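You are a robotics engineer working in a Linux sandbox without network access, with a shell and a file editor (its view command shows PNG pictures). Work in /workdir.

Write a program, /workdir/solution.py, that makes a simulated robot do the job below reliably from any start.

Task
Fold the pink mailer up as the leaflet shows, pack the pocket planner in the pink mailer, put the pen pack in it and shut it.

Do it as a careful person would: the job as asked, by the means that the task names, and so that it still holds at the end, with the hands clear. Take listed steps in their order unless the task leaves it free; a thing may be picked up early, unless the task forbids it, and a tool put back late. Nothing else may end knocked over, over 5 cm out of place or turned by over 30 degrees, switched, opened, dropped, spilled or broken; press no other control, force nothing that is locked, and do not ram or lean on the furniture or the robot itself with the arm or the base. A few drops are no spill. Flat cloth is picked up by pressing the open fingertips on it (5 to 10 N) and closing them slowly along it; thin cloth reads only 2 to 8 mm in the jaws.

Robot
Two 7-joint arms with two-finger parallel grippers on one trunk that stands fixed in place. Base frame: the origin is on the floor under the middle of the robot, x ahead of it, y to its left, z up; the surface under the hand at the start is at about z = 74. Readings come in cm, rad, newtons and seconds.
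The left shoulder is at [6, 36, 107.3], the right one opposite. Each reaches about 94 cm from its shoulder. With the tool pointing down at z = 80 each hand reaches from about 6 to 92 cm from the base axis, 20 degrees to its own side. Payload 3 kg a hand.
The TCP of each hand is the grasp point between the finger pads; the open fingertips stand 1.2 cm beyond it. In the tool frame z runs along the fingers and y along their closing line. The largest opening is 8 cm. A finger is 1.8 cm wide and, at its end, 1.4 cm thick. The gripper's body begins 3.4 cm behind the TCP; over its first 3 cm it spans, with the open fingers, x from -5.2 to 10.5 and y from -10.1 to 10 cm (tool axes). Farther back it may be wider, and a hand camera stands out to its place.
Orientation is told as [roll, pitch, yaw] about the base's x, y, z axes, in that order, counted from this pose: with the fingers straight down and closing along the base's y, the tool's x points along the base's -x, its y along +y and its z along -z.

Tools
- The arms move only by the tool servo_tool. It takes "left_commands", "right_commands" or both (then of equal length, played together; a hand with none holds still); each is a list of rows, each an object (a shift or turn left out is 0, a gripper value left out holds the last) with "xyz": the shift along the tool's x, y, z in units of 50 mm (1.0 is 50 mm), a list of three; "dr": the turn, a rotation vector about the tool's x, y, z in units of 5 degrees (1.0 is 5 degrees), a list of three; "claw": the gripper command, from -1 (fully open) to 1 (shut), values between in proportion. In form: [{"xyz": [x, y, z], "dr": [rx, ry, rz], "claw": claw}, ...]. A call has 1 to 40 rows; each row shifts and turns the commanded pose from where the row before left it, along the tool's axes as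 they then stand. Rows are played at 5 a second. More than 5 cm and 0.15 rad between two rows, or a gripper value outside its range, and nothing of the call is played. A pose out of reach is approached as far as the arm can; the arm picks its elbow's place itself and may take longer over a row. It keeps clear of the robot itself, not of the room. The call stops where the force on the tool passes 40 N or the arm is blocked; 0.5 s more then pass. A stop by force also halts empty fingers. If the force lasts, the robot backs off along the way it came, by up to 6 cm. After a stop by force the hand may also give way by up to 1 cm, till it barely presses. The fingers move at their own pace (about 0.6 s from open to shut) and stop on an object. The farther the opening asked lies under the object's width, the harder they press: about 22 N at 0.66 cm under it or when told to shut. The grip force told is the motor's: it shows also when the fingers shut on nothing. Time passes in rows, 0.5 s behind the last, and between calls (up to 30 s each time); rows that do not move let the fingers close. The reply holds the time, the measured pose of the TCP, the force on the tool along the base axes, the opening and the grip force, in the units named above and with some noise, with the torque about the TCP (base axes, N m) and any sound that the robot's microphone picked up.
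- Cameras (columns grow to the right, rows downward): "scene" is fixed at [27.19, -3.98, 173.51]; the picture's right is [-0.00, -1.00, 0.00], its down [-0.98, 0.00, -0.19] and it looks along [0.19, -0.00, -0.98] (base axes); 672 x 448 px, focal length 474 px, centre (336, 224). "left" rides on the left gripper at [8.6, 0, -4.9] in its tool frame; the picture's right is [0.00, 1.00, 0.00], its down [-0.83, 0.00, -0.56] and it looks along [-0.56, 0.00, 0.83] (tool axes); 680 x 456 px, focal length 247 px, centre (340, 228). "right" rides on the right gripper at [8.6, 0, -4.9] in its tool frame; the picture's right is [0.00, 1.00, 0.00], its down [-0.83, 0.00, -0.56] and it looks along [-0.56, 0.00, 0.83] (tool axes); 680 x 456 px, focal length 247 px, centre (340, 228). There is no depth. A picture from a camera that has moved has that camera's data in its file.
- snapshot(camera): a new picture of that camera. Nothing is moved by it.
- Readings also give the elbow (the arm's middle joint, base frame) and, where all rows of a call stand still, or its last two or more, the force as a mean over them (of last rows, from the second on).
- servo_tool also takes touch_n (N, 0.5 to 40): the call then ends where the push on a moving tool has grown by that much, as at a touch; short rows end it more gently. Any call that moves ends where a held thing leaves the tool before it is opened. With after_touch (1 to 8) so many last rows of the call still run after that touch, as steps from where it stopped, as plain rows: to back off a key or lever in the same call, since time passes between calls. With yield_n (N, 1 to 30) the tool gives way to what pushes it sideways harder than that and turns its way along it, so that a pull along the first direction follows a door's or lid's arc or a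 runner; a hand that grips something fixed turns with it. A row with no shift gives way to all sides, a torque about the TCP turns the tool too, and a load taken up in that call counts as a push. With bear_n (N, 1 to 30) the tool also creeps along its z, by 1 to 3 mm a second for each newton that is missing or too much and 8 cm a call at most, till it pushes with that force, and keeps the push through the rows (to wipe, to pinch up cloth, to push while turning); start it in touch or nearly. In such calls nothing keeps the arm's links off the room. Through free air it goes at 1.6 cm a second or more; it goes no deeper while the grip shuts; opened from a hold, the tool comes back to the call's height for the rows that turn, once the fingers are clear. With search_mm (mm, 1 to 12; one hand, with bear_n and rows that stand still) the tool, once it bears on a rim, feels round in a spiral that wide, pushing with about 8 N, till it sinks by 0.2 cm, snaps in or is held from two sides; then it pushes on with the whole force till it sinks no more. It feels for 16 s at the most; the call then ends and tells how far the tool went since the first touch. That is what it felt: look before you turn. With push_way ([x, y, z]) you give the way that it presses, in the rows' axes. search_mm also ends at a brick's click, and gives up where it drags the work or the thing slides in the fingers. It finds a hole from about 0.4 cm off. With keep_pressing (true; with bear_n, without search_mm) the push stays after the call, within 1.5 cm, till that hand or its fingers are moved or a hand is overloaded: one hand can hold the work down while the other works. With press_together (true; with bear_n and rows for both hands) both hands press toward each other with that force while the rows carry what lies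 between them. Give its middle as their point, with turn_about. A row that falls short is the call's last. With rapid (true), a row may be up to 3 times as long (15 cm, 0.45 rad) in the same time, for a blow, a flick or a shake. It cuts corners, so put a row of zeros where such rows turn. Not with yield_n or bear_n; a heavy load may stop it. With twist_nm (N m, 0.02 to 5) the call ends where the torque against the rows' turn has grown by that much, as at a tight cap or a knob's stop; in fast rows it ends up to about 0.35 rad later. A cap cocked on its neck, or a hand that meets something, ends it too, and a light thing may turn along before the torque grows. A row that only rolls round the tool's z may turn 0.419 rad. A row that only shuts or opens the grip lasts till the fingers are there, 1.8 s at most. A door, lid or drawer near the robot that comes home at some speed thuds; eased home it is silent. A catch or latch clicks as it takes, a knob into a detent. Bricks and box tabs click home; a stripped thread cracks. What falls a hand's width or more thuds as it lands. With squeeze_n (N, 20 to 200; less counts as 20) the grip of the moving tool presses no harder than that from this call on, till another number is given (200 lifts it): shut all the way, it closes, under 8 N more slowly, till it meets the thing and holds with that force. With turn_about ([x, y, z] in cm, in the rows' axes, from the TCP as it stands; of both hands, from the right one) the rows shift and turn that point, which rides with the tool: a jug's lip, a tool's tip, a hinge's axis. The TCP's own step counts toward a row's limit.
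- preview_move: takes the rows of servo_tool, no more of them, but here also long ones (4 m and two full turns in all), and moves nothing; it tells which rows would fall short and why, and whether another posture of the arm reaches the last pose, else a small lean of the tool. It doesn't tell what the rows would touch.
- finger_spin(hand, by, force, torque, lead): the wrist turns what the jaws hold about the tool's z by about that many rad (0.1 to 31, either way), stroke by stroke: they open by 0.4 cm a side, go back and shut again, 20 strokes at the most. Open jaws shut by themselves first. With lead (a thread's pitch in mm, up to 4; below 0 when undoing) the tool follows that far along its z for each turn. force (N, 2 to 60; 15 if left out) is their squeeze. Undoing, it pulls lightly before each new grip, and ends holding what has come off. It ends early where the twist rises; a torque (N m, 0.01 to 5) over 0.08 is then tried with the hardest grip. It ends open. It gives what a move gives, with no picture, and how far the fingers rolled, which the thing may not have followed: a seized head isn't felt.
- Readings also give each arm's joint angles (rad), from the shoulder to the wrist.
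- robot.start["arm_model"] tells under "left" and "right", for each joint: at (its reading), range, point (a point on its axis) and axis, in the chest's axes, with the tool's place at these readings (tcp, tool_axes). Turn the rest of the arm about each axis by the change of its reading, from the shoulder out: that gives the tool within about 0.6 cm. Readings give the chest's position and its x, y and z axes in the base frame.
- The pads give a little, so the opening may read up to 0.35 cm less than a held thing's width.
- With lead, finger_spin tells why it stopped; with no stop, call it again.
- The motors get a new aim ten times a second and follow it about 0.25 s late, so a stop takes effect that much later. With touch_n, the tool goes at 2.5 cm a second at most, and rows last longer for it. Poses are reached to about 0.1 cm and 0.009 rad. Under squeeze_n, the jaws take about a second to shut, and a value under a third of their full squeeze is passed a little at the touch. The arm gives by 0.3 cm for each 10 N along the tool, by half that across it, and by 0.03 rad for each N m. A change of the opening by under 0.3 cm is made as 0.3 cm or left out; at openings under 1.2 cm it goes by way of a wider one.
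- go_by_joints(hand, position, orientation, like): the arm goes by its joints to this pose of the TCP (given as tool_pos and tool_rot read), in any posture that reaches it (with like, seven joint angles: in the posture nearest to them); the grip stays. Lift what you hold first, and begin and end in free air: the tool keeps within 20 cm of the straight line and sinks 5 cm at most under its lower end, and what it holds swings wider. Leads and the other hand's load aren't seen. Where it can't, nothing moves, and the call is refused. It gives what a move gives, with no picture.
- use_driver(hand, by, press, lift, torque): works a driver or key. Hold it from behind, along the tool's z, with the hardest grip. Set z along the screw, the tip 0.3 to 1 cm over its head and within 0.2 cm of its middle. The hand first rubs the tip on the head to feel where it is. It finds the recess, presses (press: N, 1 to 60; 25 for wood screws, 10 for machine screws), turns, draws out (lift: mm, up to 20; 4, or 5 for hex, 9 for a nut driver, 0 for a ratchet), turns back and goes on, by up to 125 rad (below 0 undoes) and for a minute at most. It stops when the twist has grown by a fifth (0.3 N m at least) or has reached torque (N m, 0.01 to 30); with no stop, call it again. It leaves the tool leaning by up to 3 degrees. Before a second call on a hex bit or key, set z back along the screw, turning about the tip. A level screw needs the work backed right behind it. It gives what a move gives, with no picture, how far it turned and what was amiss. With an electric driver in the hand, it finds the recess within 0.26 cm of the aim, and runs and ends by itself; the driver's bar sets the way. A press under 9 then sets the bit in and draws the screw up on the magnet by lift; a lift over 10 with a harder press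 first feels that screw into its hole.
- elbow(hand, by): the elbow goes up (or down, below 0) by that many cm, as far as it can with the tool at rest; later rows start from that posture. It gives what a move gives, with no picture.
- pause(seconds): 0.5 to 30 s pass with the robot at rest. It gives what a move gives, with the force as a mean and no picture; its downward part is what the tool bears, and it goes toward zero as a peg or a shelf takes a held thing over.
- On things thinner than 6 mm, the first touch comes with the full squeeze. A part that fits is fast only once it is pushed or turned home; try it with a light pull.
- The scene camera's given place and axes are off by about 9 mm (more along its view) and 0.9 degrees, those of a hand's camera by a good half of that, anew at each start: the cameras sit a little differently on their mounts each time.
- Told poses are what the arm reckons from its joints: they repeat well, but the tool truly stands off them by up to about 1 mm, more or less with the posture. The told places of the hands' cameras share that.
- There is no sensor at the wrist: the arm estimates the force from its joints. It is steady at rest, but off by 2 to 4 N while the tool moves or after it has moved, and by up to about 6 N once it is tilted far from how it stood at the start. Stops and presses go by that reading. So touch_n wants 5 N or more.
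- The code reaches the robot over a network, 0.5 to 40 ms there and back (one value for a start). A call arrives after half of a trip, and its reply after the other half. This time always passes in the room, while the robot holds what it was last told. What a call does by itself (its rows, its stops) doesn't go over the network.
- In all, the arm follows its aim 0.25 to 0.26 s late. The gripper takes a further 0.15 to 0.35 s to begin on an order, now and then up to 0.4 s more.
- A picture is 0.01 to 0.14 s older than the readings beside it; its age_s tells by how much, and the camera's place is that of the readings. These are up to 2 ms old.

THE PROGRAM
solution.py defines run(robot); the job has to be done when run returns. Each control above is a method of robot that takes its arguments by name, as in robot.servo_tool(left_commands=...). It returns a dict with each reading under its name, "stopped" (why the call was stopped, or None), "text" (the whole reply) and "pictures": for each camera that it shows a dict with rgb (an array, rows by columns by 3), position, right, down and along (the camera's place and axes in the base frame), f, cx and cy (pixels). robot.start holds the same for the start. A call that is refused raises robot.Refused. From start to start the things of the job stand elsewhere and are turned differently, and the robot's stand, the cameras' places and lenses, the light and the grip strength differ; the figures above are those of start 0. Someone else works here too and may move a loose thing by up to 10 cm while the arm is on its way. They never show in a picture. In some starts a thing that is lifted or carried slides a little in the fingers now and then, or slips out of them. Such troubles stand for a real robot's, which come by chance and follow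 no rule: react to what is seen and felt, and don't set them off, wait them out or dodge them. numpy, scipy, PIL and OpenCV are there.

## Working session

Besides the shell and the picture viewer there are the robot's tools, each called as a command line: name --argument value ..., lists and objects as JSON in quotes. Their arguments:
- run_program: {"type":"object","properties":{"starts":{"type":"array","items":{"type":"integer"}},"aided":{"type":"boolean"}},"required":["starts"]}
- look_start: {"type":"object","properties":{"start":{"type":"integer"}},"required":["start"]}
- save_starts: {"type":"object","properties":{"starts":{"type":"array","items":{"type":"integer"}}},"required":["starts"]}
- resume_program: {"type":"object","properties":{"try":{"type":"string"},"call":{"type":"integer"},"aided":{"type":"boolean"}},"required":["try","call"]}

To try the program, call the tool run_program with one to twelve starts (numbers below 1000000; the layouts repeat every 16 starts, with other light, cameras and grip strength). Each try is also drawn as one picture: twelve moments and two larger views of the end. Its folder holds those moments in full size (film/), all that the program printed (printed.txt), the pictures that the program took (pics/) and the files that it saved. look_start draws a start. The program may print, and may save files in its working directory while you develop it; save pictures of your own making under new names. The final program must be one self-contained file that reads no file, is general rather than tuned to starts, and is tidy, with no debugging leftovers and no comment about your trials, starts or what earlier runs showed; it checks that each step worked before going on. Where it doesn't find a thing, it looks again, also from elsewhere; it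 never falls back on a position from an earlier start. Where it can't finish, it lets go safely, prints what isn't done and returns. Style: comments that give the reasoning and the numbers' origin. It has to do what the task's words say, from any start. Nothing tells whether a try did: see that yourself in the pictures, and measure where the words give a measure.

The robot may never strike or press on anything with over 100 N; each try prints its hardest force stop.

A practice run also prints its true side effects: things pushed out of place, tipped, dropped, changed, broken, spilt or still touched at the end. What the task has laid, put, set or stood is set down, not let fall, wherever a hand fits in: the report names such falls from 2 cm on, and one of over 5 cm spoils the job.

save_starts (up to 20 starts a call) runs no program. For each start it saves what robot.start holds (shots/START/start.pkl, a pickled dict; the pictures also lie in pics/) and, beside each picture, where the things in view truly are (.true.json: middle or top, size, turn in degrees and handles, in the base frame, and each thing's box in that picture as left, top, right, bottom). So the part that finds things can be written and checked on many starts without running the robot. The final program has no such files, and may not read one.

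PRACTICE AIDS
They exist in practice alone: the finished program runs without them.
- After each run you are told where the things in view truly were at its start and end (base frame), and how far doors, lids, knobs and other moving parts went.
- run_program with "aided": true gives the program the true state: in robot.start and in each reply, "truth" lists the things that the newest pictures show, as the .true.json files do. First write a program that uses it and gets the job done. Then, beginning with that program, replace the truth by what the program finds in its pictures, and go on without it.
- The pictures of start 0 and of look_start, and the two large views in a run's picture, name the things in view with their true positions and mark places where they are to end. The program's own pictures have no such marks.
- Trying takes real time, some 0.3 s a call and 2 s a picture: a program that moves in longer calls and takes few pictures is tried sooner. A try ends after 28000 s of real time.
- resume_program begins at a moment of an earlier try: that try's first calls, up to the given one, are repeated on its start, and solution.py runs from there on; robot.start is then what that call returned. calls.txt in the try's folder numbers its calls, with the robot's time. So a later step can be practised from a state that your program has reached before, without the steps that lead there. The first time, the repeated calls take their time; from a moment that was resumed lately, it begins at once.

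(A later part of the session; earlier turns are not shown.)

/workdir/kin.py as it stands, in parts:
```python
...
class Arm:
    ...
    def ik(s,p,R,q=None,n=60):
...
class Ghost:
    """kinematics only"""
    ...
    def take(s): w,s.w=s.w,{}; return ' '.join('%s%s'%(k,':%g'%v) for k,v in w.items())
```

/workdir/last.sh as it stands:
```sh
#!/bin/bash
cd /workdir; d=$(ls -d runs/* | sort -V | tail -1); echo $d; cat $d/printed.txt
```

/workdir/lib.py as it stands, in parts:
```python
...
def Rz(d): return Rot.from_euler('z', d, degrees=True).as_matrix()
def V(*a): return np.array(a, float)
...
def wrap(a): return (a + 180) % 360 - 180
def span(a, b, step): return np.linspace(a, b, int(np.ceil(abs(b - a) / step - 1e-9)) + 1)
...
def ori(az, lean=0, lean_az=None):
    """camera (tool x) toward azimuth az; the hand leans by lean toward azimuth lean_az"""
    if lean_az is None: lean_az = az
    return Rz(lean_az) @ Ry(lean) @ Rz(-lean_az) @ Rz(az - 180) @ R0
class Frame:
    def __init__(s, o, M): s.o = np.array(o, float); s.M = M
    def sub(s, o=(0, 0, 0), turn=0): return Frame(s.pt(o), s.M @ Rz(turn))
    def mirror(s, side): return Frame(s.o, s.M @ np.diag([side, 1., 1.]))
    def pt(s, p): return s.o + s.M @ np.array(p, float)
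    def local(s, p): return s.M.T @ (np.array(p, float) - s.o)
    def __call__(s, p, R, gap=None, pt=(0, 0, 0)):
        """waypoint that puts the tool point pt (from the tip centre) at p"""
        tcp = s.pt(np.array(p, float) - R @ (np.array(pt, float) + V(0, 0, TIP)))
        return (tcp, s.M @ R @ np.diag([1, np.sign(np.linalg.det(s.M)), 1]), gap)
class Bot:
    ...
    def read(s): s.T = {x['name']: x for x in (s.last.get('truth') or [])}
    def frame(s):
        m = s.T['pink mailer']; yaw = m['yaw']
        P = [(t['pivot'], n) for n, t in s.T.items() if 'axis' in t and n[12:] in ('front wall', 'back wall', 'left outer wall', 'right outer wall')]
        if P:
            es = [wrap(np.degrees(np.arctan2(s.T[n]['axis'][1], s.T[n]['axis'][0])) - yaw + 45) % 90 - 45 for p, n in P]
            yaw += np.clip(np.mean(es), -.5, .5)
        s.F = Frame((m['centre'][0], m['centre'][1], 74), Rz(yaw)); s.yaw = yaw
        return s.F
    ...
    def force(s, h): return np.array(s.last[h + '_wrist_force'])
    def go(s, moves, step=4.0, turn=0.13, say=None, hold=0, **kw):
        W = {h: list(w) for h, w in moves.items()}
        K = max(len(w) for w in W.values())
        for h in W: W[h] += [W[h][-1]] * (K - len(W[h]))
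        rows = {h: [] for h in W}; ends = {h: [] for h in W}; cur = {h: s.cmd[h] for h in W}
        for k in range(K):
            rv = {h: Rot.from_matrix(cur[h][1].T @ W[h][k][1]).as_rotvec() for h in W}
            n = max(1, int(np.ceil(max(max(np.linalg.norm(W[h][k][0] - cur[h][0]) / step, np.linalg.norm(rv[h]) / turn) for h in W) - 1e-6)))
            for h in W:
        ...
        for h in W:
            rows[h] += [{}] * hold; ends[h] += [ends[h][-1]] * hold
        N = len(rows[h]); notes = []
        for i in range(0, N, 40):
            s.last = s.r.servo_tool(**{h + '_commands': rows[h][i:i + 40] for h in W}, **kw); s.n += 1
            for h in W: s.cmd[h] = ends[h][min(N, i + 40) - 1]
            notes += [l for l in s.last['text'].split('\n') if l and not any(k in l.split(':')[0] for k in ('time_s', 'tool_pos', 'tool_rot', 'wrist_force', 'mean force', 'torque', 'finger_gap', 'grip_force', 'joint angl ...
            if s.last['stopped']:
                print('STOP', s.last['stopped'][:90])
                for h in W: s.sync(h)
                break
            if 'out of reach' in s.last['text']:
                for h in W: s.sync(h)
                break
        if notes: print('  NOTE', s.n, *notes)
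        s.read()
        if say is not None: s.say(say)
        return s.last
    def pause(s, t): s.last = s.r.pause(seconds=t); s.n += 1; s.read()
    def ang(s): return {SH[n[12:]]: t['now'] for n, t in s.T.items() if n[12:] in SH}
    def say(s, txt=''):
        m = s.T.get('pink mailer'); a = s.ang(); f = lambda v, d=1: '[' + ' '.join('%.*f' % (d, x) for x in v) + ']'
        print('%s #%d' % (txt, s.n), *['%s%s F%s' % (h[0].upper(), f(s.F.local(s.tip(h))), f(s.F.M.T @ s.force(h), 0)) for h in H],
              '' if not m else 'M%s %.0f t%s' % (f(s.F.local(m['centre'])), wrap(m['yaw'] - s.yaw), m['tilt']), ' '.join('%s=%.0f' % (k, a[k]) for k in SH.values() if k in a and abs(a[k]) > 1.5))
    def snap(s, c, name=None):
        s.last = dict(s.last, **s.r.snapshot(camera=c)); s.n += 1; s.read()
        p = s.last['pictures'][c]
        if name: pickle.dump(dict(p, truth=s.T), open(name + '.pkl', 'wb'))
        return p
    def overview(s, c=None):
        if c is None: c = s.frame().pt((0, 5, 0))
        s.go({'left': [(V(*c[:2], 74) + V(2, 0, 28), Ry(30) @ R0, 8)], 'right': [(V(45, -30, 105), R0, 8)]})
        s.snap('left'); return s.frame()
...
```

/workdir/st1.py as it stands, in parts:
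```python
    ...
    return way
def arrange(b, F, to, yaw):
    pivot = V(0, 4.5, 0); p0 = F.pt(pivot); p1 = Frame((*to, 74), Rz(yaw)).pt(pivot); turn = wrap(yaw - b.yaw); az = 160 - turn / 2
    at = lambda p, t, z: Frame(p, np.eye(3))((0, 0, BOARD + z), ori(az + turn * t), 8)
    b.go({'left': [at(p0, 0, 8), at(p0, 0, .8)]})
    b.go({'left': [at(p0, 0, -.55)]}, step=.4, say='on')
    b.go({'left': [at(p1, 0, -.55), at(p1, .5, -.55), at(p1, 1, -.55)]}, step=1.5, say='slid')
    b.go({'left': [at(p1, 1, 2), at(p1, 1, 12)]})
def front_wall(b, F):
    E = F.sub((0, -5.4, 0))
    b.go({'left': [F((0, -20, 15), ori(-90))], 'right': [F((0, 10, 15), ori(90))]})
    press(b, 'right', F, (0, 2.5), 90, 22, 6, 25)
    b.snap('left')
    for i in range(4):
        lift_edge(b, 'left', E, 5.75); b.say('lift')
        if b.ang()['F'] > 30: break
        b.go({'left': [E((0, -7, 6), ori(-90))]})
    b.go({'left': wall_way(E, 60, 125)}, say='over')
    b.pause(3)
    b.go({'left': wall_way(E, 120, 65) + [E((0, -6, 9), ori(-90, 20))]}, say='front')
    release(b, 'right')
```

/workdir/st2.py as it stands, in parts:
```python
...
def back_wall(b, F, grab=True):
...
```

View /workdir/start0/pics/000_scene.png

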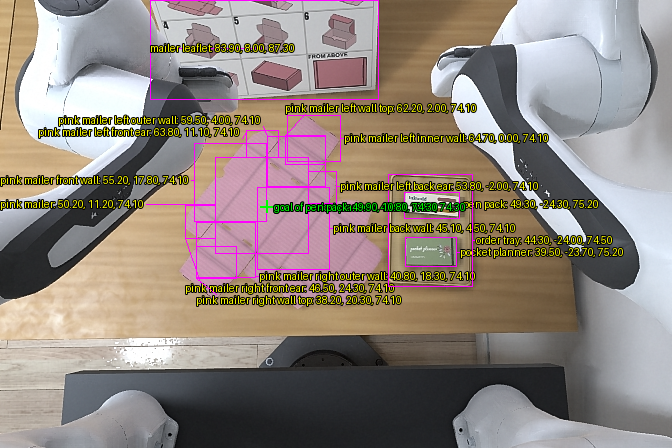

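```bash
cd /workdir; python - <<'E'
import re
s=open('st1.py').read()
i=s.index('def arrange'); j=s.index('def front_wall')
new='''def cage(b, F, yaw0, site, turn, end=None):
    """One stroke. site: where the pivot is turned; returns the turn made"""
    pivot = V(0, 4.5, 0); best = None
    for s in (1, -1):
        P = [V(-s * 14.6, -7.2, 0), V(s * 8.85, 22.7, 0)]
        for L, R in (P, P[::-1]):
            psi = wrap(yaw0 + np.degrees(np.arctan2(*(L - R)[1::-1])) - 90)
            if not -68 <= psi <= 45: continue
            t = np.clip(psi + turn, -68, 45) - psi
            score = abs(t) - .05 * abs(psi + t + 10)
            if best is None or score > best[0]: best = (score, t, L, R)
    _, t, L, R = best
    az = min((0, 180), key=lambda a: abs(wrap(a + yaw0 + t / 2 - 180)))
    def at(p, a): G = Frame((p[0], p[1], 74), Rz(yaw0 + a)); return G.sub(-pivot)
    def both(Gs, z): return {h: [G(q + V(0, 0, z), ori(az), 0) for G in Gs] for h, q in (('left', L), ('right', R))}
    b.go(both([F], 12)); b.go(both([F], .8)); b.go(both([F], -.05), step=.4, say='down')
    b.go(both([at(site, 0)], -.05), step=2, say='slid')
    Gs = [at(site, a) for a in span(0, t, 5)]
    if end is not None and abs(t - turn) < 1: Gs.append(at(end, t))
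    b.go(both(Gs, -.05), step=2, say='turned')
    b.go(both(Gs[-1:], 12))
    return t
'''
open('st1.py','w').write(s[:i]+new+s[j:])
E
cat > e17.py <<'E'
def run(robot):
    b = Bot(robot); F = b.overview()
    for i in range(4):
        cage(b, F, b.yaw, (58, 18), wrap(178 - b.yaw), (54, 18)); F = b.overview(V(54,18,0)); print(F.o, b.yaw)
        if abs(wrap(b.yaw - 178)) < 6: break
    front_wall(b, F); F = b.frame()
    b.go({'right':[F((0,25,15),ori(90))],'left':[F((0,-10,15),ori(0))]}); b.snap('left'); F = b.frame()
    back_wall(b, F)
    b.snap('left'); b.say('end')
E
cat lib.py st1.py st2.py e17.py > solution.py
cat > g2.py <<'E'
import kin
exec(open('lib.py').read()); exec(open('st1.py').read()); exec(open('st2.py').read())
Bot.say=lambda s,t='':0
for site in ((49,18),(58,18),(68,18)):
  for yaw in range(0,360,30):
    G=kin.Ghost(site,yaw); b=Bot(G); out=[]
    y=yaw
    while abs(wrap(178-y))>1:
        F=Frame((*site,74),Rz(y)).sub((0,-4.5,0)); t=cage(b,F,y,site,wrap(178-y)); y+=t; out.append('%.0f '%t+G.take())
        if len(out)>3: break
    print(site,yaw,' | '.join(out))
E
python g2.py
```

```text
(49, 18) 0 83 a:13.9 h:20.1 l4:0 | 95 l4:0 a:2.9 h:3.5 r7:0
(49, 18) 30 53 a:16.1 h:21.4 l4:0 | 95 l4:0 a:2.9 h:3.5 r7:0
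(49, 18) 60 23 a:15.4 h:21.4 l4:0 | 95 l4:0 a:3 h:3.5 r7:0
(49, 18) 90 88 a:9.9 h:18.9 r7:0 l4:0
(49, 18) 120 58 a:17.3 h:21.4 r7:0 l4:0
(49, 18) 150 28 a:19.2 h:21.4 l4:0
(49, 18) 180 -2 a:14.9 h:20
(49, 18) 210 -32 a:15.3 h:21.4
(49, 18) 240 -62 a:15.9 h:21.4
(49, 18) 270 -16 a:10.1 h:20.9 | -76 a:5 h:8.6 l4:0.2
(49, 18) 300 -46 a:11.2 h:21.4 r7:0 | -76 r!:-93.6 r2:0 a:10 h:16.2 r1:0 l7:0 l!:-12.6 l6:0 l5:0
(49, 18) 330 -76 a:11.4 h:21.4 r7:0 | -76 r!:-93.6 r2:0 a:10.1 h:16.2 r1:0 l7:0 l!:-12.6 l6:0 l5:0
(58, 18) 0 83 a:13.5 h:20 l4:0.2 | 95 l4:0.2 a:3.3 h:3.5 r7:0
(58, 18) 30 53 a:16.9 h:21.4 l4:0.2 | 95 l4:0.2 a:3.6 h:3.5 r7:0
(58, 18) 60 23 a:19.1 h:21.4 l4:0.2 | 95 l4:0.2 a:4.5 h:3.5 r7:0
(58, 18) 90 88 a:11.9 h:18.9 r7:0
(58, 18) 120 58 a:17.8 h:21.4 r7:0
(58, 18) 150 28 a:18.4 h:21.4
(58, 18) 180 -2 a:14.5 h:20
(58, 18) 210 -32 a:14.9 h:21.4
(58, 18) 240 -62 a:15.6 h:21.4
(58, 18) 270 -16 a:8.4 h:20.9 | -76 a:4.6 h:8.6
(58, 18) 300 -46 a:9.8 h:21.4 r7:0 | -76 r7:0 a:7.5 h:14.7 r!:-87.1 r2:0 r1:0 l7:0 l!:-20.5 l2:0 l5:0
(58, 18) 330 -76 a:10 h:21.4 r7:0 | -76 r7:0 a:7.7 h:14.7 r!:-87.1 r2:0 r1:0 l7:0 l!:-20.5 l2:0 l5:0
(68, 18) 0 83 a:13.1 h:20 r4:0 r!:-1.2 | 95 r4:0.1 a:3.2 h:3.5 r7:0
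(68, 18) 30 53 a:14.2 h:21 r4:0 r!:-1.1 | 95 r4:0.1 a:3.4 h:3.5 r7:0
(68, 18) 60 23 a:15.7 h:21 r4:0 r!:-1.1 | 95 r4:0.1 a:3.9 h:3.5 r7:0
(68, 18) 90 88 a:11.4 h:18.9 r7:0
(68, 18) 120 58 a:17.2 h:21.4 r7:0.2
(68, 18) 150 28 a:17.4 h:21.4
(68, 18) 180 -2 a:14.1 h:20
(68, 18) 210 -32 a:14.3 h:21.4
(68, 18) 240 -62 a:14.8 h:21.3 r!:-1.9 r4:0
(68, 18) 270 -16 a:6.4 h:19.5 l4:0 l!:-2.3 | -76 a:4.6 h:8.6 r!:-5 r4:0
(68, 18) 300 -46 a:5.7 h:19.6 r7:0 l!:-2.3 l4:0 | -76 l!:-34.4 l4:0 r7:0 a:-0.3 h:12.7 r!:-87.2 l7:0 r1:0 r2:0 l6:0 l5:0
(68, 18) 330 -76 a:5.7 h:19.6 r7:0 l!:-2.4 l4:0 | -76 l!:-34.4 l4:0 r7:0 a:-0.3 h:12.7 r!:-87.2 l7:0 r1:0 r2:0 l6:0.1 l5:0
```

```bash
cd /workdir; python - <<'E'
import kin,numpy as np
exec(open('lib.py').read())
for h in H:
    A=kin.Arm(h); print(h,A.lim.T, A.q0)
    for p in ((55,36),(55,0),(40,-20),(55,-30)):
        q=A.q0; out=[]
        for az in (180,140,100,60,20,-20):
            q,e=A.ik(V(*p,80),ori(az),q); out.append('%d:%.2f'%(az,q[6]))
        q=A.q0
        for az in (180,220,260,300,340,380):
            q,e=A.ik(V(*p,80),ori(az),q); out.append('%d:%.2f'%(az,q[6]))
        print(p,out)
E
```

```text
left [[-2.86 -1.73 -2.86  0.55 -2.86 -0.58 -3.65]
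 [ 2.86  1.73  2.86  3.04  2.86  3.12  2.08]] [ 0.3  -0.04  0.08  2.31  0.    0.87  0.38]
(55, 36) ['180:-0.05', '140:-0.65', '100:-1.25', '60:-1.85', '20:-2.45', '-20:-3.06', '180:-0.05', '220:0.55', '260:1.15', '300:1.76', '340:2.08', '380:2.08']
(55, 0) ['180:0.73', '140:0.12', '100:-0.48', '60:-1.10', '20:-1.72', '-20:-2.35', '180:0.73', '220:1.33', '260:1.94', '300:2.08', '340:2.08', '380:1.16']
(40, -20) ['180:1.19', '140:0.57', '100:-0.05', '60:-0.68', '20:-1.31', '-20:-1.96', '180:1.19', '220:1.80', '260:2.08', '300:2.08', '340:2.08', '380:1.58']
(55, -30) ['180:0.96', '140:0.27', '100:-0.48', '60:-1.19', '20:-1.90', '-20:-2.59', '180:0.96', '220:1.67', '260:2.08', '300:2.08', '340:2.08', '380:1.41']
right [[-2.86 -1.73 -2.86  0.55 -2.86 -0.58 -3.65]
 [ 2.86  1.73  2.86  3.04  2.86  3.12  2.08]] [ 0.04 -0.27  0.06  2.37  0.02  1.05  0.1 ]
(55, 36) ['180:0.93', '140:1.63', '100:2.08', '60:2.08', '20:2.08', '-20:1.46', '180:0.93', '220:0.24', '260:-0.46', '300:-1.16', '340:-1.85', '380:-2.55']
(55, 0) ['180:0.80', '140:1.41', '100:2.01', '60:2.08', '20:2.08', '-20:1.29', '180:0.80', '220:0.20', '260:-0.42', '300:-1.04', '340:-1.66', '380:-2.30']
(40, -20) ['180:0.58', '140:1.19', '100:1.80', '60:2.08', '20:2.08', '-20:1.64', '180:0.58', '220:-0.04', '260:-0.64', '300:-1.25', '340:-1.85', '380:-2.46']
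(55, -30) ['180:0.17', '140:0.77', '100:1.37', '60:1.97', '20:2.08', '-20:2.08', '180:0.17', '220:-0.43', '260:-1.04', '300:-1.64', '340:-2.24', '380:-2.85']
```

```bash
cd /workdir; python - <<'E'
s=open('lib.py').read()
s=s.replace('''class Frame:''','''def azimuth(v): return np.degrees(np.arctan2(v[1], v[0]))
def easy_az(h, p):
    side = 1 if h == 'left' else -1
    return 180 - 50 * side + 1.3 * azimuth(p - V(6, 36 * side, 0))
def twist(h, p, R): return wrap(azimuth(R[:, 0]) - easy_az(h, p))
class Frame:''')
s=s.replace('''    def pause(s, t)''','''    def travel(s, moves, **kw):
        """free-air move that turns each wrist the way its last joint allows"""
        out = {}
        for h, way in moves.items():
            (p0, Ra), (p1, Rb, gap) = s.cmd[h], way[0]
            a0, a1 = (easy_az(h, p) + twist(h, p, R) for p, R in ((p0, Ra), (p1, Rb)))
            Ra, Rb = Rz(-a0) @ Ra, Rz(-a1) @ Rb; rv = Rot.from_matrix(Ra.T @ Rb).as_rotvec()
            out[h] = [(p0 + (p1 - p0) * t, Rz(a0 + (a1 - a0) * t) @ Ra @ Rot.from_rotvec(rv * t).as_matrix(), gap) for t in (1 / 3, 2 / 3)] + list(way)
        return s.go(out, **kw)
    def pause(s, t)''')
s=s.replace("s.go({'left': [(V(*c[:2], 74)","s.travel({'left': [(V(*c[:2], 74)")
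open('lib.py','w').write(s)
s=open('st1.py').read()
s=s.replace("    az = min((0, 180), key=lambda a: abs(wrap(a + yaw0 + t / 2 - 180)))\n","")
s=s.replace("    def both(Gs, z): return {h: [G(q + V(0, 0, z), ori(az), 0)","    az = {h: min((0, 180), key=lambda a: max(abs(twist(h, *G(q, ori(a))[:2])) for G in (F, at(site, t / 2), at(site, t)))) for h, q in (('left', L), ('right', R))}\n    def both(Gs, z): return {h: [G(q + V(0, 0, z), ori(az[h]), 0)")
s=s.replace("b.go(both([F], 12));","b.travel(both([F], 12));")
s=s.replace("b.go({'left': [F((0, -20, 15), ori(-90))]","b.travel({'left': [F((0, -20, 15), ori(-90))]")
open('st1.py','w').write(s)
E
sed -i 's/b.go({.right.:\[F((0,25,15)/b.travel({"right":[F((0,25,15)/' e17.py
sed -i 's/y+=t; out.append/y+=t; b.overview(V(*site,0)); out.append/' g2.py
python g2.py; cat lib.py st1.py st2.py e17.py > solution.py
```

```text
(49, 18) 0 83 a:10.5 h:20.1 l4:0 | 95 a:2.5 h:21.6 l4:0.1
(49, 18) 30 53 a:10.6 h:20.1 l4:0 | 95 a:2.5 h:21.6 l4:0.1
(49, 18) 60 23 a:10.4 h:20.1 l4:0 | 95 a:2.5 h:21.6 l4:0.1
(49, 18) 90 88 a:12.4 h:21.8 l4:0
(49, 18) 120 58 a:17.5 h:21.8 l4:0
(49, 18) 150 28 a:18.7 h:21.8 l4:0
(49, 18) 180 -2 a:14.9 h:18.8
(49, 18) 210 -32 a:15.3 h:19.4
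(49, 18) 240 -62 a:15.9 h:21.2
(49, 18) 270 -16 a:10.7 h:20.3 | -76 a:14.5 h:21.3 l4:0.2
(49, 18) 300 -46 a:10.7 h:20.3 | -76 a:14.6 h:21.3 l4:0.2
(49, 18) 330 -76 a:10.9 h:20.3 | -76 a:14.7 h:21.3 l4:0.2
(58, 18) 0 83 a:14.5 h:19.3 l4:0.2 | 95 a:9.7 h:21.5
(58, 18) 30 53 a:16.7 h:19.3 l4:0.2 | 95 a:9.5 h:21.5
(58, 18) 60 23 a:16.3 h:19.3 l4:0.2 | 95 a:9.5 h:21.5
(58, 18) 90 88 a:11.9 h:21.5
(58, 18) 120 58 a:17.8 h:21.5
(58, 18) 150 28 a:18 h:21.5
(58, 18) 180 -2 a:14.5 h:18.8
(58, 18) 210 -32 a:14.9 h:21.4
(58, 18) 240 -62 a:15.6 h:21.4
(58, 18) 270 -16 a:9.7 h:21.8 | -76 a:15.3 h:20.9
(58, 18) 300 -46 a:9.8 h:21.8 | -76 a:15.4 h:20.9
(58, 18) 330 -76 a:10 h:21.8 | -76 a:15.5 h:20.9
(68, 18) 0 83 a:13.4 h:18.8 r4:0 r!:-1.2 | 95 a:9 h:20.7
(68, 18) 30 53 a:13.2 h:18.8 r4:0 r!:-1.1 | 95 a:8.7 h:20.7
(68, 18) 60 23 a:13.3 h:18.8 r4:0 r!:-1.1 | 95 a:8.8 h:20.7
(68, 18) 90 88 a:11.3 h:20.7 r4:0.2
(68, 18) 120 58 a:16.6 h:20.7
(68, 18) 150 28 a:16.4 h:20.7
(68, 18) 180 -2 a:14.1 h:18.8
(68, 18) 210 -32 a:14.3 h:21.4
(68, 18) 240 -62 a:14.8 h:21.3 r!:-1.9 r4:0
(68, 18) 270 -16 a:6.4 h:20.8 l4:0 l!:-2.3 | -76 a:12.7 h:20.3 r4:0 r!:-5.4
(68, 18) 300 -46 a:6.4 h:20.8 l!:-2.3 l4:0 | -76 a:12.1 h:20.3 r4:0 r!:-4.4
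(68, 18) 330 -76 a:6.4 h:20.8 l!:-2.4 l4:0 | -76 a:12.6 h:20.3 r4:0 r!:-3.9
```

run_program --starts '[1]' --aided true

```text
start 1: the program ran to its end; ended at 197 s after 91 calls; force stops 7, the hardest at 40 N; side effects: none; picture: runs/036_start1/film.png
truly, at the start (base frame, cm): pink mailer middle [54.0, 7.7, 74.1], turned 6.0 degrees; pocket planner middle [54.4, -24.8, 75.2], turned -108.0 degrees; pink mailer inside top [54.0, 8.1, 74.3], turned 6.0 degrees; pen pack middle [63.6, -28.1, 75.2], turned -113.0 degrees; pink mailer back wall middle [53.1, 16.1, 74.1], turned to -0.0 degrees (shut 90.0, open 0.0); pink mailer lid middle [52.2, 24.2, 74.1], turned to -0.0 degrees (shut 90.0, open 0.0); pink mailer left back ear middle [42.3, 14.7, 74.1], turned to 0.0 degrees (shut 90.0, open 0.0); pink mailer right back ear middle [63.9, 17.1, 74.1], turned to 0.0 degrees (shut 90.0, open 0.0); pink mailer left lid wing middle [42.4, 23.2, 74.1], turned to 0.0 degrees (shut 90.0, open 0.0); pink mailer right lid wing middle [62.0, 25.3, 74.1], turned to 0.0 degrees (shut 90.0, open 0.0); pink mailer left outer wall middle [42.3, 6.4, 74.1], turned to -0.0 degrees (shut 90.0, open 0.0); pink mailer tuck flap middle [51.3, 32.0, 74.1], turned to -0.0 degrees (shut 90.0, open 0.0); pink mailer right outer wall middle [65.8, 9.1, 74.1], turned to -0.0 degrees (shut 90.0, open 0.0); pink mailer left wall top middle [39.0, 6.1, 74.1], turned to 0.0 degrees (shut 90.0, open 0.0); pink mailer front wall middle [54.9, -0.5, 74.1], turned to 0.0 degrees (shut 90.0, open 0.0); pink mailer right wall top middle [69.0, 9.4, 74.1], turned to 0.0 degrees (shut 90.0, open 0.0)
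truly, at the end (base frame, cm): pink mailer middle [62.3, 14.1, 74.2], turned 47.0 degrees; pocket planner middle [54.4, -24.8, 75.2], turned -108.0 degrees; pink mailer inside top [62.0, 14.4, 74.3], turned 47.0 degrees; pen pack middle [63.6, -28.1, 75.2], turned -113.0 degrees; pink mailer front wall middle [68.4, 8.5, 74.2], turned to 0.3 degrees (shut 90.0, open 0.0); pink mailer right front ear middle [75.7, 16.5, 74.2], turned to 0.4 degrees (shut 90.0, open 0.0); pink mailer left front ear middle [61.0, 0.6, 74.2], turned to 1.3 degrees (shut 90.0, open 0.0); pink mailer right outer wall middle [70.3, 22.8, 74.2], turned to 0.4 degrees (shut 90.0, open 0.0); pink mailer left outer wall middle [54.3, 5.4, 74.2], turned to 0.1 degrees (shut 90.0, open 0.0); pink mailer back wall middle [56.2, 19.8, 74.2], turned to -0.2 degrees (shut 90.0, open 0.0); pink mailer right wall top middle [72.5, 25.2, 74.2], turned to -0.0 degrees (shut 90.0, open 0.0); pink mailer left wall top middle [52.1, 3.0, 74.2], turned to 0.3 degrees (shut 90.0, open 0.0); pink mailer right back ear middle [63.6, 27.7, 74.2], turned to 0.8 degrees (shut 90.0, open 0.0); pink mailer left back ear middle [48.9, 11.7, 74.2], turned to 0.9 degrees (shut 90.0, open 0.0); pink mailer left inner wall middle [49.9, 0.7, 74.2], turned to -0.1 degrees (shut 90.0, open 0.0); pink mailer right inner wall middle [74.7, 27.6, 74.2], turned to 0.0 degrees (shut 90.0, open 0.0)
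truly, parts that move: pink mailer back wall turns from 90 (shut) to 0 (open) degrees: -0 at the start, -0.2 to 0.1 on the way, -0.2 at the end; pink mailer lid turns from 90 (shut) to 0 (open) degrees: -0 at the start, -0 to 0.3 on the way, 0.3 at the end; pink mailer left back ear turns from 90 (shut) to 0 (open) degrees: 0 at the start, 0 to 1 on the way, 0.9 at the end; pink mailer right back ear turns from 90 (shut) to 0 (open) degrees: 0 at the start, 0 to 0.9 on the way, 0.8 at the end; pink mailer left lid wing turns from 90 (shut) to 0 (open) degrees: 0 at the start, 0 to 0.7 on the way, 0.7 at the end; pink mailer right lid wing turns from 90 (shut) to 0 (open) degrees: 0 at the start, 0 to 0.4 on the way, 0.4 at the end; pink mailer left outer wall turns from 90 (shut) to 0 (open) degrees: -0 at the start, -0.1 to 0.1 on the way, 0.1 at the end; pink mailer tuck flap turns from 90 (shut) to 0 (open) degrees: -0 at the start, -0.4 to 0.2 on the way, 0.1 at the end
.2] -0 t0 
  NOTE 80 left hand out of reach, approached as far as the arm can: row 1 (row 1: the arm would meet the other arm; short by 2.3 cm and 0.122 rad)
(70, 25, 0.7) #80 L[0.3 -6.0 20.2] F[-0 -2 -0] R[-19.0 1.0 27.2] F[-1 1 1] M[0.0 0.0 0.2] -0 t0 
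  NOTE 81 left hand out of reach, approached as far as the arm can: row 1 (row 1: the arm would meet the other arm; short by 2.4 cm and 0.105 rad)
(92, 5, 0.6) #81 L[0.3 -6.0 20.2] F[-0 -2 -0] R[-19.0 1.0 27.2] F[-1 1 1] M[0.0 0.0 0.2] -0 t0 
  NOTE 82 right hand out of reach, approached as far as the arm can: row 1 (row 1: the arm would meet the other arm; short by 3.7 cm and 0.052 rad)
free #82 L[0.3 -6.0 20.2] F[-0 -2 -0] R[-19.0 1.0 27.2] F[-0 1 1] M[0.0 0.0 0.2] -0 t0 
  NOTE 83 left hand out of reach, approached as far as the arm can: row 1 (row 1: the arm would meet the other arm; short by 3.1 cm and 0.122 rad)
(115, 0, 0.5) #83 L[0.3 -6.0 20.2] F[-0 -2 -0] R[-19.0 1.0 27.2] F[-1 1 1] M[0.0 0.0 0.2] -0 t0 
  NOTE 84 left hand out of reach, approached as far as the arm can: row 1 (row 1: the arm would meet the other arm; short by 2.9 cm and 0.105 rad)
(133, -5, 0.3) #84 L[0.3 -6.0 20.2] F[-0 -2 -0] R[-19.0 1.0 27.2] F[-1 1 1] M[0.0 0.0 0.2] -0 t0 
  NOTE 86 left hand out of reach, approached as far as the arm can: row 1 (row 1: the arm would meet the other arm; short by 3.2 cm and 0.122 rad)
(85, 20, 0) #86 L[0.3 -6.0 20.2] F[0 -2 -0] R[-19.0 1.0 27.2] F[-1 1 1] M[0.0 0.0 0.2] -0 t0 
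  NOTE 87 left hand out of reach, approached as far as the arm can: row 1 (row 1: the arm would meet the other arm; short by 2.5 cm and 0.122 rad)
(40, 55, 0) #87 L[0.3 -6.0 20.2] F[-0 -2 -0] R[-19.0 1.0 27.2] F[-1 1 1] M[0.0 0.0 0.2] -0 t0 
  NOTE 88 left hand out of reach, approached as far as the arm can: row 1 (row 1: the arm would meet the other arm; short by 2.4 cm and 0.105 rad)
(0, 92, 0) #88 L[0.3 -6.0 20.2] F[-0 -2 -0] R[-19.0 1.0 27.2] F[-1 1 1] M[0.0 0.0 0.2] -0 t0 
  NOTE 89 left hand out of reach, approached as far as the arm can: row 1 (row 1: the arm would meet the other arm; short by 3.6 cm and 0.105 rad)
open #89 L[0.3 -6.0 20.2] F[-0 -1 -0] R[-19.0 1.0 27.2] F[-1 1 1] M[0.0 0.0 0.2] -0 t0 
  NOTE 90 left hand out of reach, approached as far as the arm can: row 1 (row 1: the arm would meet the other arm; short by 2.2 cm and 0.105 rad)
up #90 L[0.3 -6.0 20.2] F[0 -2 -0] R[-19.0 1.0 27.2] F[-1 1 1] M[0.0 0.0 0.2] -0 t0 
end #91 L[0.3 -6.0 20.2] F[0 -2 -0] R[-19.0 1.0 27.2] F[-1 1 1] M[0.0 0.0 0.2] -0 t0
```

```bash
cd /workdir; ./last.sh
```

```text
runs/036_start1
down #5 L[8.8 22.8 0.1] F[-1 0 1] R[-14.5 -7.2 0.0] F[-2 -1 3] M[0.0 0.0 0.1] -0 t0 
STOP stopped in row 2 (right hand): the force on the tool passed its limit at 40 N (the reading
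slid #6 L[9.1 23.0 0.1] F[-1 1 -1] R[-14.2 -6.9 0.1] F[-1 0 0] M[0.6 0.5 0.2] 1 t0 
STOP stopped in row 2 (right hand): the force on the tool passed its limit at 40 N (the reading
turned #7 L[9.5 23.4 0.1] F[-0 -0 -1] R[-13.8 -6.5 0.0] F[-1 0 0] M[0.6 0.6 0.2] -0 t0 
[55.5  8.2 74. ] 11.534620653644708
down #13 L[8.8 22.6 0.1] F[1 -0 2] R[-14.6 -7.2 0.0] F[-1 -1 4] M[0.0 0.0 0.2] 0 t0 
STOP stopped in row 3 (left hand): the force on the tool passed its limit at 40 N (the readings
slid #14 L[10.3 24.2 0.1] F[1 1 0] R[-13.2 -5.6 0.0] F[-1 -2 7] M[1.7 1.8 0.2] -1 t0 
STOP stopped in row 4 (left hand): the force on the tool passed its limit at 40 N (the readings
turned #15 L[12.1 25.9 0.1] F[2 2 -0] R[-11.4 -3.9 0.0] F[-1 1 0] M[3.4 3.5 0.2] -1 t0 
[58.3 11.9 74. ] 13.5
down #21 L[8.9 22.6 0.1] F[-2 1 2] R[-14.5 -7.3 0.0] F[-1 -1 2] M[0.0 0.0 0.2] 0 t0 
STOP stopped in row 1 (right hand): the force on the tool passed its limit at 40 N (the reading
slid #22 L[9.4 23.3 0.1] F[0 -0 0] R[-14.0 -6.6 0.0] F[-1 1 1] M[0.5 0.5 0.2] -2 t0 
STOP stopped in row 4 (right hand): the force on the tool passed its limit at 40 N (the reading
turned #23 L[8.7 24.8 0.3] F[0 0 -1] R[-12.7 -6.5 0.0] F[-2 1 2] M[1.4 1.2 0.2] 2 t0 
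[62.1 11.4 74. ] 36.86989764584403
down #29 L[8.9 22.7 0.1] F[-2 2 8] R[-14.6 -7.3 0.0] F[-2 0 4] M[0.0 0.0 0.2] 0 t0 
slid #30 L[9.5 25.6 0.1] F[-2 -7 6] R[-13.9 -4.2 0.1] F[-2 -4 5] M[0.6 2.3 0.2] -2 t0 
STOP stopped in row 3 (right hand): the force on the tool passed its limit at 40 N (the reading
turned #31 L[9.4 25.9 0.1] F[-0 -0 -1] R[-13.7 -4.2 0.1] F[-1 -0 0] M[0.7 2.7 0.2] 0 t0 
[62.3 14.1 74. ] 47.03091423685311
  NOTE 35 right hand out of reach, approached as far as the arm can: row 14 (row 14: the arm would meet the other arm; short by 0.8 cm and 0.017 rad)
  NOTE 36 right hand out of reach, approached as far as the arm can: row 1 (row 1: the arm would meet the other arm; short by 1.8 cm and 0.035 rad)
  NOTE 37 right hand out of reach, approached as far as the arm can: row 1 (row 1: the arm would meet the other arm; short by 0.4 cm and 0.0 rad)
  NOTE 39 left hand out of reach, approached as far as the arm can: row 1 (row 1: the arm would meet the other arm; short by 1.2 cm and 0.122 rad)
  NOTE 44 left hand out of reach, approached as far as the arm can: row 2 (row 2: the arm would meet the other arm; short by 3.6 cm and 0.0 rad)
  NOTE 45 left hand out of reach, approached as far as the arm can: row 1 (row 1: the arm would meet the other arm; short by 1.7 cm and 0.087 rad)
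lift #45 L[1.2 -2.8 19.7] F[-1 -1 0] R[-24.3 -5.6 22.6] F[0 1 0] M[0.0 0.0 0.2] -0 t0 
  NOTE 46 left hand out of reach, approached as far as the arm can: row 1 (row 1: the arm would meet the other arm; short by 0.9 cm and 0.122 rad)
  NOTE 47 left hand out of reach, approached as far as the arm can: row 1 (row 1: the arm would meet the other arm; short by 1.1 cm and 0.122 rad)
lift #53 L[6.3 -3.4 35.5] F[-1 1 -1] R[-24.3 -5.6 22.6] F[-1 0 0] M[0.0 0.0 0.2] -0 t0 
lift #59 L[6.3 -3.4 35.3] F[-1 0 -1] R[-24.3 -5.6 22.6] F[-1 2 -1] M[0.0 0.0 0.2] -0 t0 
lift #65 L[6.4 -3.3 35.4] F[-2 0 -1] R[-24.3 -5.6 22.6] F[-1 2 -0] M[0.0 0.0 0.2] -0 t0 
over #67 L[-6.1 -8.3 22.1] F[-1 -1 0] R[-24.3 -5.6 22.6] F[-1 1 0] M[0.0 0.0 0.2] -0 t0 
front #69 L[0.8 -5.2 28.0] F[-0 -1 -1] R[-24.3 -5.6 22.6] F[-1 2 0] M[0.0 0.0 0.2] -0 t0 
STOP stopped in row 5 (left hand): the arm was blocked (arm near the other arm); the commanded 
  NOTE 71 left hand out of reach, approached as far as the arm can: row 5 (row 5: the arm would meet the other arm; short by 0.2 cm and 0.052 rad) right hand out of reach, approached as far as the arm can: row 5 (row 5: the arm would meet the other arm; short by 2.0 cm and 0.017 rad)
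  NOTE 73 left hand out of reach, approached as far as the arm can: row 4 (row 4: the arm would meet the other arm; short by 0.9 cm and 0.052 rad)
  NOTE 74 left hand out of reach, approached as far as the arm can: row 1 (row 1: the arm would meet the other arm; short by 3.6 cm and 0.105 rad)
pinch #74 L[0.3 -6.0 20.2] F[-0 -2 -0] R[-19.0 1.0 27.2] F[-1 1 1] M[0.0 0.0 0.2] -0 t0 
  NOTE 75 right hand out of reach, approached as far as the arm can: row 1 (row 1: the arm would meet the other arm; short by 3.7 cm and 0.052 rad)
  NOTE 76 right hand out of reach, approached as far as the arm can: row 1 (row 1: the arm would meet the other arm; short by 0.4 cm and 0.0 rad)
  NOTE 77 left hand out of reach, approached as far as the arm can: row 1 (row 1: the arm would meet the other arm; short by 3.4 cm and 0.105 rad)
(10, 80, 0.4) #77 L[0.3 -6.0 20.2] F[-0 -2 -0] R[-19.0 1.0 27.2] F[-1 1 1] M[0.0 0.0 0.2] -0 t0 
  NOTE 78 left hand out of reach, approached as far as the arm can: row 1 (row 1: the arm would meet the other arm; short by 3.0 cm and 0.105 rad)
(25, 75, 0.7) #78 L[0.3 -6.0 20.2] F[-0 -2 -0] R[-19.0 1.0 27.2] F[-1 1 1] M[0.0 0.0 0.2] -0 t0 
  NOTE 79 left hand out of reach, approached as far as the arm can: row 1 (row 1: the arm would meet the other arm; short by 2.6 cm and 0.122 rad)
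(45, 55, 0.7) #79 L[0.3 -6.0 20.2] F[0 -2 -0] R[-19.0 1.0 27.2] F[-0 1 1] M[0.0 0.0 0.2] -0 t0 
  NOTE 80 left hand out of reach, approached as far as the arm can: row 1 (row 1: the arm would meet the other arm; short by 2.3 cm and 0.122 rad)
(70, 25, 0.7) #80 L[0.3 -6.0 20.2] F[-0 -2 -0] R[-19.0 1.0 27.2] F[-1 1 1] M[0.0 0.0 0.2] -0 t0 
  NOTE 81 left hand out of reach, approached as far as the arm can: row 1 (row 1: the arm would meet the other arm; short by 2.4 cm and 0.105 rad)
(92, 5, 0.6) #81 L[0.3 -6.0 20.2] F[-0 -2 -0] R[-19.0 1.0 27.2] F[-1 1 1] M[0.0 0.0 0.2] -0 t0 
  NOTE 82 right hand out of reach, approached as far as the arm can: row 1 (row 1: the arm would meet the other arm; short by 3.7 cm and 0.052 rad)
free #82 L[0.3 -6.0 20.2] F[-0 -2 -0] R[-19.0 1.0 27.2] F[-0 1 1] M[0.0 0.0 0.2] -0 t0 
  NOTE 83 left hand out of reach, approached as far as the arm can: row 1 (row 1: the arm would meet the other arm; short by 3.1 cm and 0.122 rad)
(115, 0, 0.5) #83 L[0.3 -6.0 20.2] F[-0 -2 -0] R[-19.0 1.0 27.2] F[-1 1 1] M[0.0 0.0 0.2] -0 t0 
  NOTE 84 left hand out of reach, approached as far as the arm can: row 1 (row 1: the arm would meet the other arm; short by 2.9 cm and 0.105 rad)
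(133, -5, 0.3) #84 L[0.3 -6.0 20.2] F[-0 -2 -0] R[-19.0 1.0 27.2] F[-1 1 1] M[0.0 0.0 0.2] -0 t0 
  NOTE 86 left hand out of reach, approached as far as the arm can: row 1 (row 1: the arm would meet the other arm; short by 3.2 cm and 0.122 rad)
(85, 20, 0) #86 L[0.3 -6.0 20.2] F[0 -2 -0] R[-19.0 1.0 27.2] F[-1 1 1] M[0.0 0.0 0.2] -0 t0 
  NOTE 87 left hand out of reach, approached as far as the arm can: row 1 (row 1: the arm would meet the other arm; short by 2.5 cm and 0.122 rad)
(40, 55, 0) #87 L[0.3 -6.0 20.2] F[-0 -2 -0] R[-19.0 1.0 27.2] F[-1 1 1] M[0.0 0.0 0.2] -0 t0 
  NOTE 88 left hand out of reach, approached as far as the arm can: row 1 (row 1: the arm would meet the other arm; short by 2.4 cm and 0.105 rad)
(0, 92, 0) #88 L[0.3 -6.0 20.2] F[-0 -2 -0] R[-19.0 1.0 27.2] F[-1 1 1] M[0.0 0.0 0.2] -0 t0 
  NOTE 89 left hand out of reach, approached as far as the arm can: row 1 (row 1: the arm would meet the other arm; short by 3.6 cm and 0.105 rad)
open #89 L[0.3 -6.0 20.2] F[-0 -1 -0] R[-19.0 1.0 27.2] F[-1 1 1] M[0.0 0.0 0.2] -0 t0 
  NOTE 90 left hand out of reach, approached as far as the arm can: row 1 (row 1: the arm would meet the other arm; short by 2.2 cm and 0.105 rad)
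up #90 L[0.3 -6.0 20.2] F[0 -2 -0] R[-19.0 1.0 27.2] F[-1 1 1] M[0.0 0.0 0.2] -0 t0 
end #91 L[0.3 -6.0 20.2] F[0 -2 -0] R[-19.0 1.0 27.2] F[-1 1 1] M[0.0 0.0 0.2] -0 t0 
```

```bash
cd /workdir; python - <<'E'
s=open('lib.py').read()
s=s.replace("say=None, hold=0, **kw):","say=None, hold=0, ok=False, **kw):")
s=s.replace("print('STOP', s.last['stopped'][:90])","notes.append('STOP ' + s.last['stopped'][:100])")
s=s.replace("        if say is not None: s.say(say)\n","        if say is not None: s.say(say)\n        if not ok and 'touch_n' not in kw and (s.last['stopped'] or 'out of reach' in s.last['text']): s.say('FAIL'); raise Fail\n")
s=s.replace("class Frame:","class Fail(Exception): pass\nclass Frame:")
s+='''def run(robot):
    try: main(Bot(robot))
    except Fail: pass
'''
open('lib.py','w').write(s)
s=open('st1.py').read()
s=s.replace("def cage(b, F, yaw0, site, turn, end=None):","def cage(b, F, yaw0, site, turn, end=None, z=.1, step=.8):")
s=s.replace("-.05), step=2, say","z), step=step, ok=True, say").replace("both([F], -.05)","both([F], z)")
open('st1.py','w').write(s)
E
cat > e17.py <<'E'
def main(b):
    F = b.overview()
    for z, st, tg in ((.15, 1.5, 80), (.05, .6, 178), (.12, 1, 100), (.2, 1, 178)):
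        print('z', z, st)
        cage(b, F, b.yaw, (58, 18), wrap(tg - b.yaw), (54, 18), z, st); F = b.overview(V(54,18,0)); print(F.pt((0,4.5,0)), b.yaw)
E
cat lib.py st1.py st2.py e17.py > solution.py; grep -m1 -o "stopped in.*" runs/036_start1/calls.txt; head -c 600 runs/036_start1/calls.txt
```

```text
1 1.8 s servo_tool
2 1.8 s snapshot
3 7.1 s servo_tool
4 8.2 s servo_tool
5 9.4 s servo_tool
6 10.2 s servo_tool
7 11.1 s servo_tool
8 13.8 s servo_tool
9 17.3 s servo_tool
10 17.3 s snapshot
11 22.7 s servo_tool
12 23.9 s servo_tool
13 25.1 s servo_tool
14 26.1 s servo_tool
15 27.3 s servo_tool
16 29.8 s servo_tool
17 33.5 s servo_tool
18 33.5 s snapshot
19 38.9 s servo_tool
20 40.0 s servo_tool
21 41.1 s servo_tool
22 42.0 s servo_tool
23 43.1 s servo_tool
24 45.6 s servo_tool
25 49.2 s servo_tool
26 49.2 s snapshot
27 54.0 s servo_tool
28 55.2 s servo_tool
29 56.4 s servo_tool
30 57.3 s ser
```

run_program --starts '[1]' --aided true

```text
start 1: the program ran to its end; ended at 98 s after 35 calls; force stops 1, the hardest at 40 N; side effects: none; picture: runs/037_start1/film.png
truly, at the start (base frame, cm): pink mailer middle [54.0, 7.7, 74.1], turned 6.0 degrees; pocket planner middle [54.4, -24.8, 75.2], turned -108.0 degrees; pink mailer inside top [54.0, 8.1, 74.3], turned 6.0 degrees; pen pack middle [63.6, -28.1, 75.2], turned -113.0 degrees; pink mailer back wall middle [53.1, 16.1, 74.1], turned to -0.0 degrees (shut 90.0, open 0.0); pink mailer lid middle [52.2, 24.2, 74.1], turned to -0.0 degrees (shut 90.0, open 0.0); pink mailer left back ear middle [42.3, 14.7, 74.1], turned to 0.0 degrees (shut 90.0, open 0.0); pink mailer right back ear middle [63.9, 17.1, 74.1], turned to 0.0 degrees (shut 90.0, open 0.0); pink mailer left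 lid wing middle [42.4, 23.2, 74.1], turned to 0.0 degrees (shut 90.0, open 0.0); pink mailer right lid wing middle [62.0, 25.3, 74.1], turned to 0.0 degrees (shut 90.0, open 0.0); pink mailer left outer wall middle [42.3, 6.4, 74.1], turned to -0.0 degrees (shut 90.0, open 0.0); pink mailer tuck flap middle [51.3, 32.0, 74.1], turned to -0.0 degrees (shut 90.0, open 0.0); pink mailer right outer wall middle [65.8, 9.1, 74.1], turned to -0.0 degrees (shut 90.0, open 0.0); pink mailer left wall top middle [39.0, 6.1, 74.1], turned to 0.0 degrees (shut 90.0, open 0.0); pink mailer front wall middle [54.9, -0.5, 74.1], turned to 0.0 degrees (shut 90.0, open 0.0); pink mailer right wall top middle [69.0, 9.4, 74.1], turned to 0.0 degrees (shut 90.0, open 0.0)
truly, at the end (base frame, cm): pink mailer middle [54.0, 22.3, 74.2], turned 175.0 degrees; pocket planner middle [54.4, -24.8, 75.2], turned -108.0 degrees; pink mailer inside top [53.9, 21.9, 74.3], turned 175.0 degrees; pen pack middle [63.6, -28.1, 75.2], turned -113.0 degrees; pink mailer back wall middle [53.3, 14.0, 74.2], turned to -0.0 degrees (shut 90.0, open 0.0); pink mailer left back ear middle [64.2, 13.3, 74.2], turned to 1.2 degrees (shut 90.0, open 0.0); pink mailer left outer wall middle [65.7, 21.4, 74.2], turned to -0.0 degrees (shut 90.0, open 0.0); pink mailer front wall middle [54.6, 30.6, 74.2], turned to 1.0 degrees (shut 90.0, open 0.0); pink mailer lid middle [52.7, 5.8, 74.2], turned to 0.0 degrees (shut 90.0, open 0.0); pink mailer left wall top middle [69.0, 21.1, 74.2], turned to 0.6 degrees (shut 90.0, open 0.0); pink mailer right back ear middle [42.5, 15.0, 74.2], turned to 1.2 degrees (shut 90.0, open 0.0); pink mailer left lid wing middle [62.5, 5.0, 74.2], turned to 0.3 degrees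 (shut 90.0, open 0.0); pink mailer right outer wall middle [42.2, 23.3, 74.2], turned to 0.0 degrees (shut 90.0, open 0.0); pink mailer left front ear middle [65.5, 29.6, 74.2], turned to 0.2 degrees (shut 90.0, open 0.0); pink mailer left inner wall middle [72.2, 20.9, 74.2], turned to 0.4 degrees (shut 90.0, open 0.0); pink mailer right lid wing middle [42.8, 6.6, 74.2], turned to 0.0 degrees (shut 90.0, open 0.0)
truly, parts that move: pink mailer back wall turns from 90 (shut) to 0 (open) degrees: -0 at the start, -0.2 to -0 on the way, -0 at the end; pink mailer lid turns from 90 (shut) to 0 (open) degrees: -0 at the start, -0.3 to 0.1 on the way, 0 at the end; pink mailer left back ear turns from 90 (shut) to 0 (open) degrees: 0 at the start, 0 to 1.2 on the way, 1.2 at the end; pink mailer right back ear turns from 90 (shut) to 0 (open) degrees: 0 at the start, 0 to 1.2 on the way, 1.2 at the end; pink mailer left lid wing turns from 90 (shut) to 0 (open) degrees: 0 at the start, 0 to 2 on the way, 0.3 at the end; pink mailer right lid wing turns from 90 (shut) to 0 (open) degrees: 0 at the start, -0.1 to 0 on the way, 0 at the end; pink mailer left outer wall turns from 90 (shut) to 0 (open) degrees: -0 at the start, -0 to 0.4 on the way, -0 at the end; pink mailer tuck flap turns from 90 (shut) to 0 (open) degrees: -0 at the start, -0 to 0.8 on the way, 0.8 at the end
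z 0.15 1.5
down #5 L[8.8 22.8 0.1] F[0 0 -1] R[-14.6 -7.2 0.1] F[-1 -0 1] M[0.0 0.0 0.1] -0 t0 
slid #6 L[13.9 28.0 0.1] F[-0 -1 -1] R[-9.4 -2.0 0.1] F[-1 -0 0] M[5.0 4.9 0.2] -0 t0 
turned #7 L[-13.9 23.9 0.2] F[1 0 -0] R[8.3 -7.1 0.1] F[-1 0 1] M[6.2 8.8 0.2] 72 t0 
[54.79 18.   74.  ] 78.46537934635529
z 0.05 0.6
down #13 L[14.6 -7.0 0.1] F[-0 -1 -1] R[-8.9 22.5 0.0] F[1 -0 2] M[0.0 0.0 0.2] -0 t0 
slid #14 L[15.3 -10.1 0.1] F[0 1 -0] R[-8.2 19.5 0.0] F[0 2 1] M[1.0 -2.8 0.2] 1 t0 
turned #16 L[8.7 21.8 0.1] F[2 0 -1] R[-16.6 -6.5 0.0] F[1 0 -0] M[3.8 6.6 0.2] 98 t0 
[53.15 17.61 74.  ] 175.5
z 0.12 1
down #22 L[14.8 -7.1 0.1] F[0 -1 -0] R[-9.0 22.7 0.1] F[1 -0 0] M[0.0 0.0 0.2] 0 t0 
slid #23 L[10.0 -7.9 0.1] F[2 -1 0] R[-13.8 22.0 0.1] F[0 1 -0] M[-3.9 -0.2 0.2] -4 t0 
turned #24 L[-8.5 -13.1 0.1] F[-2 -3 -1] R[14.5 17.2 0.0] F[3 4 -1] M[-4.5 2.3 0.2] -80 t0 
[54.28 13.22 74.  ] 121.94475277620339
z 0.2 1
down #30 L[14.6 -7.0 0.2] F[2 -1 1] R[-8.9 22.5 0.1] F[1 1 0] M[0.0 0.0 0.2] 0 t0 
  NOTE 31 STOP stopped in row 4 (right hand): the force on the tool passed its limit at 40 N (the readings are from
slid #31 L[15.3 -8.8 0.2] F[1 0 -2] R[-8.4 20.9 0.0] F[-1 1 0] M[0.8 -2.0 0.2] 1 t0 
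turned #32 L[22.1 7.8 0.3] F[1 -0 -1] R[-15.9 5.0 0.1] F[1 0 -0] M[7.9 -0.1 0.2] 53 t0 
[53.64 17.81 74.  ] 175.42607874009914
```

```bash
cd /workdir; python - <<'E'
s=open('st1.py').read()
s=s.replace("z=.1, step=.8","z=.12, step=.7")
s=s.replace("def both(Gs, z): return {h: [G(q + V(0, 0, z), ori(az[h]), 0)","def both(Gs, z, out=0): return {h: [G(q + out * np.sign(q) + V(0, 0, z), ori(az[h]), 0)")
s=s.replace("    b.go(both(Gs[-1:], 12))","    b.go(both(Gs[-1:], .4, 1), step=.5); b.go(both(Gs[-1:], 12, 1))")
open('st1.py','w').write(s)
E
cat > e17.py <<'E'
def main(b):
    F = b.overview()
    for i in range(4):
        cage(b, F, b.yaw, (56, 18), wrap(178 - b.yaw), (54, 18)); F = b.overview(V(54,18,0)); print(F.o, b.yaw)
        if abs(wrap(b.yaw - 178)) < 6: break
    front_wall(b, F); F = b.frame()
    b.travel({'right':[F((0,25,15),ori(90))],'left':[F((0,-10,15),ori(0))]}); b.snap('left'); F = b.frame()
    back_wall(b, F)
    b.snap('left'); b.say('end')
E
cat lib.py st1.py st2.py e17.py > solution.py
```

```text
(no output)
```

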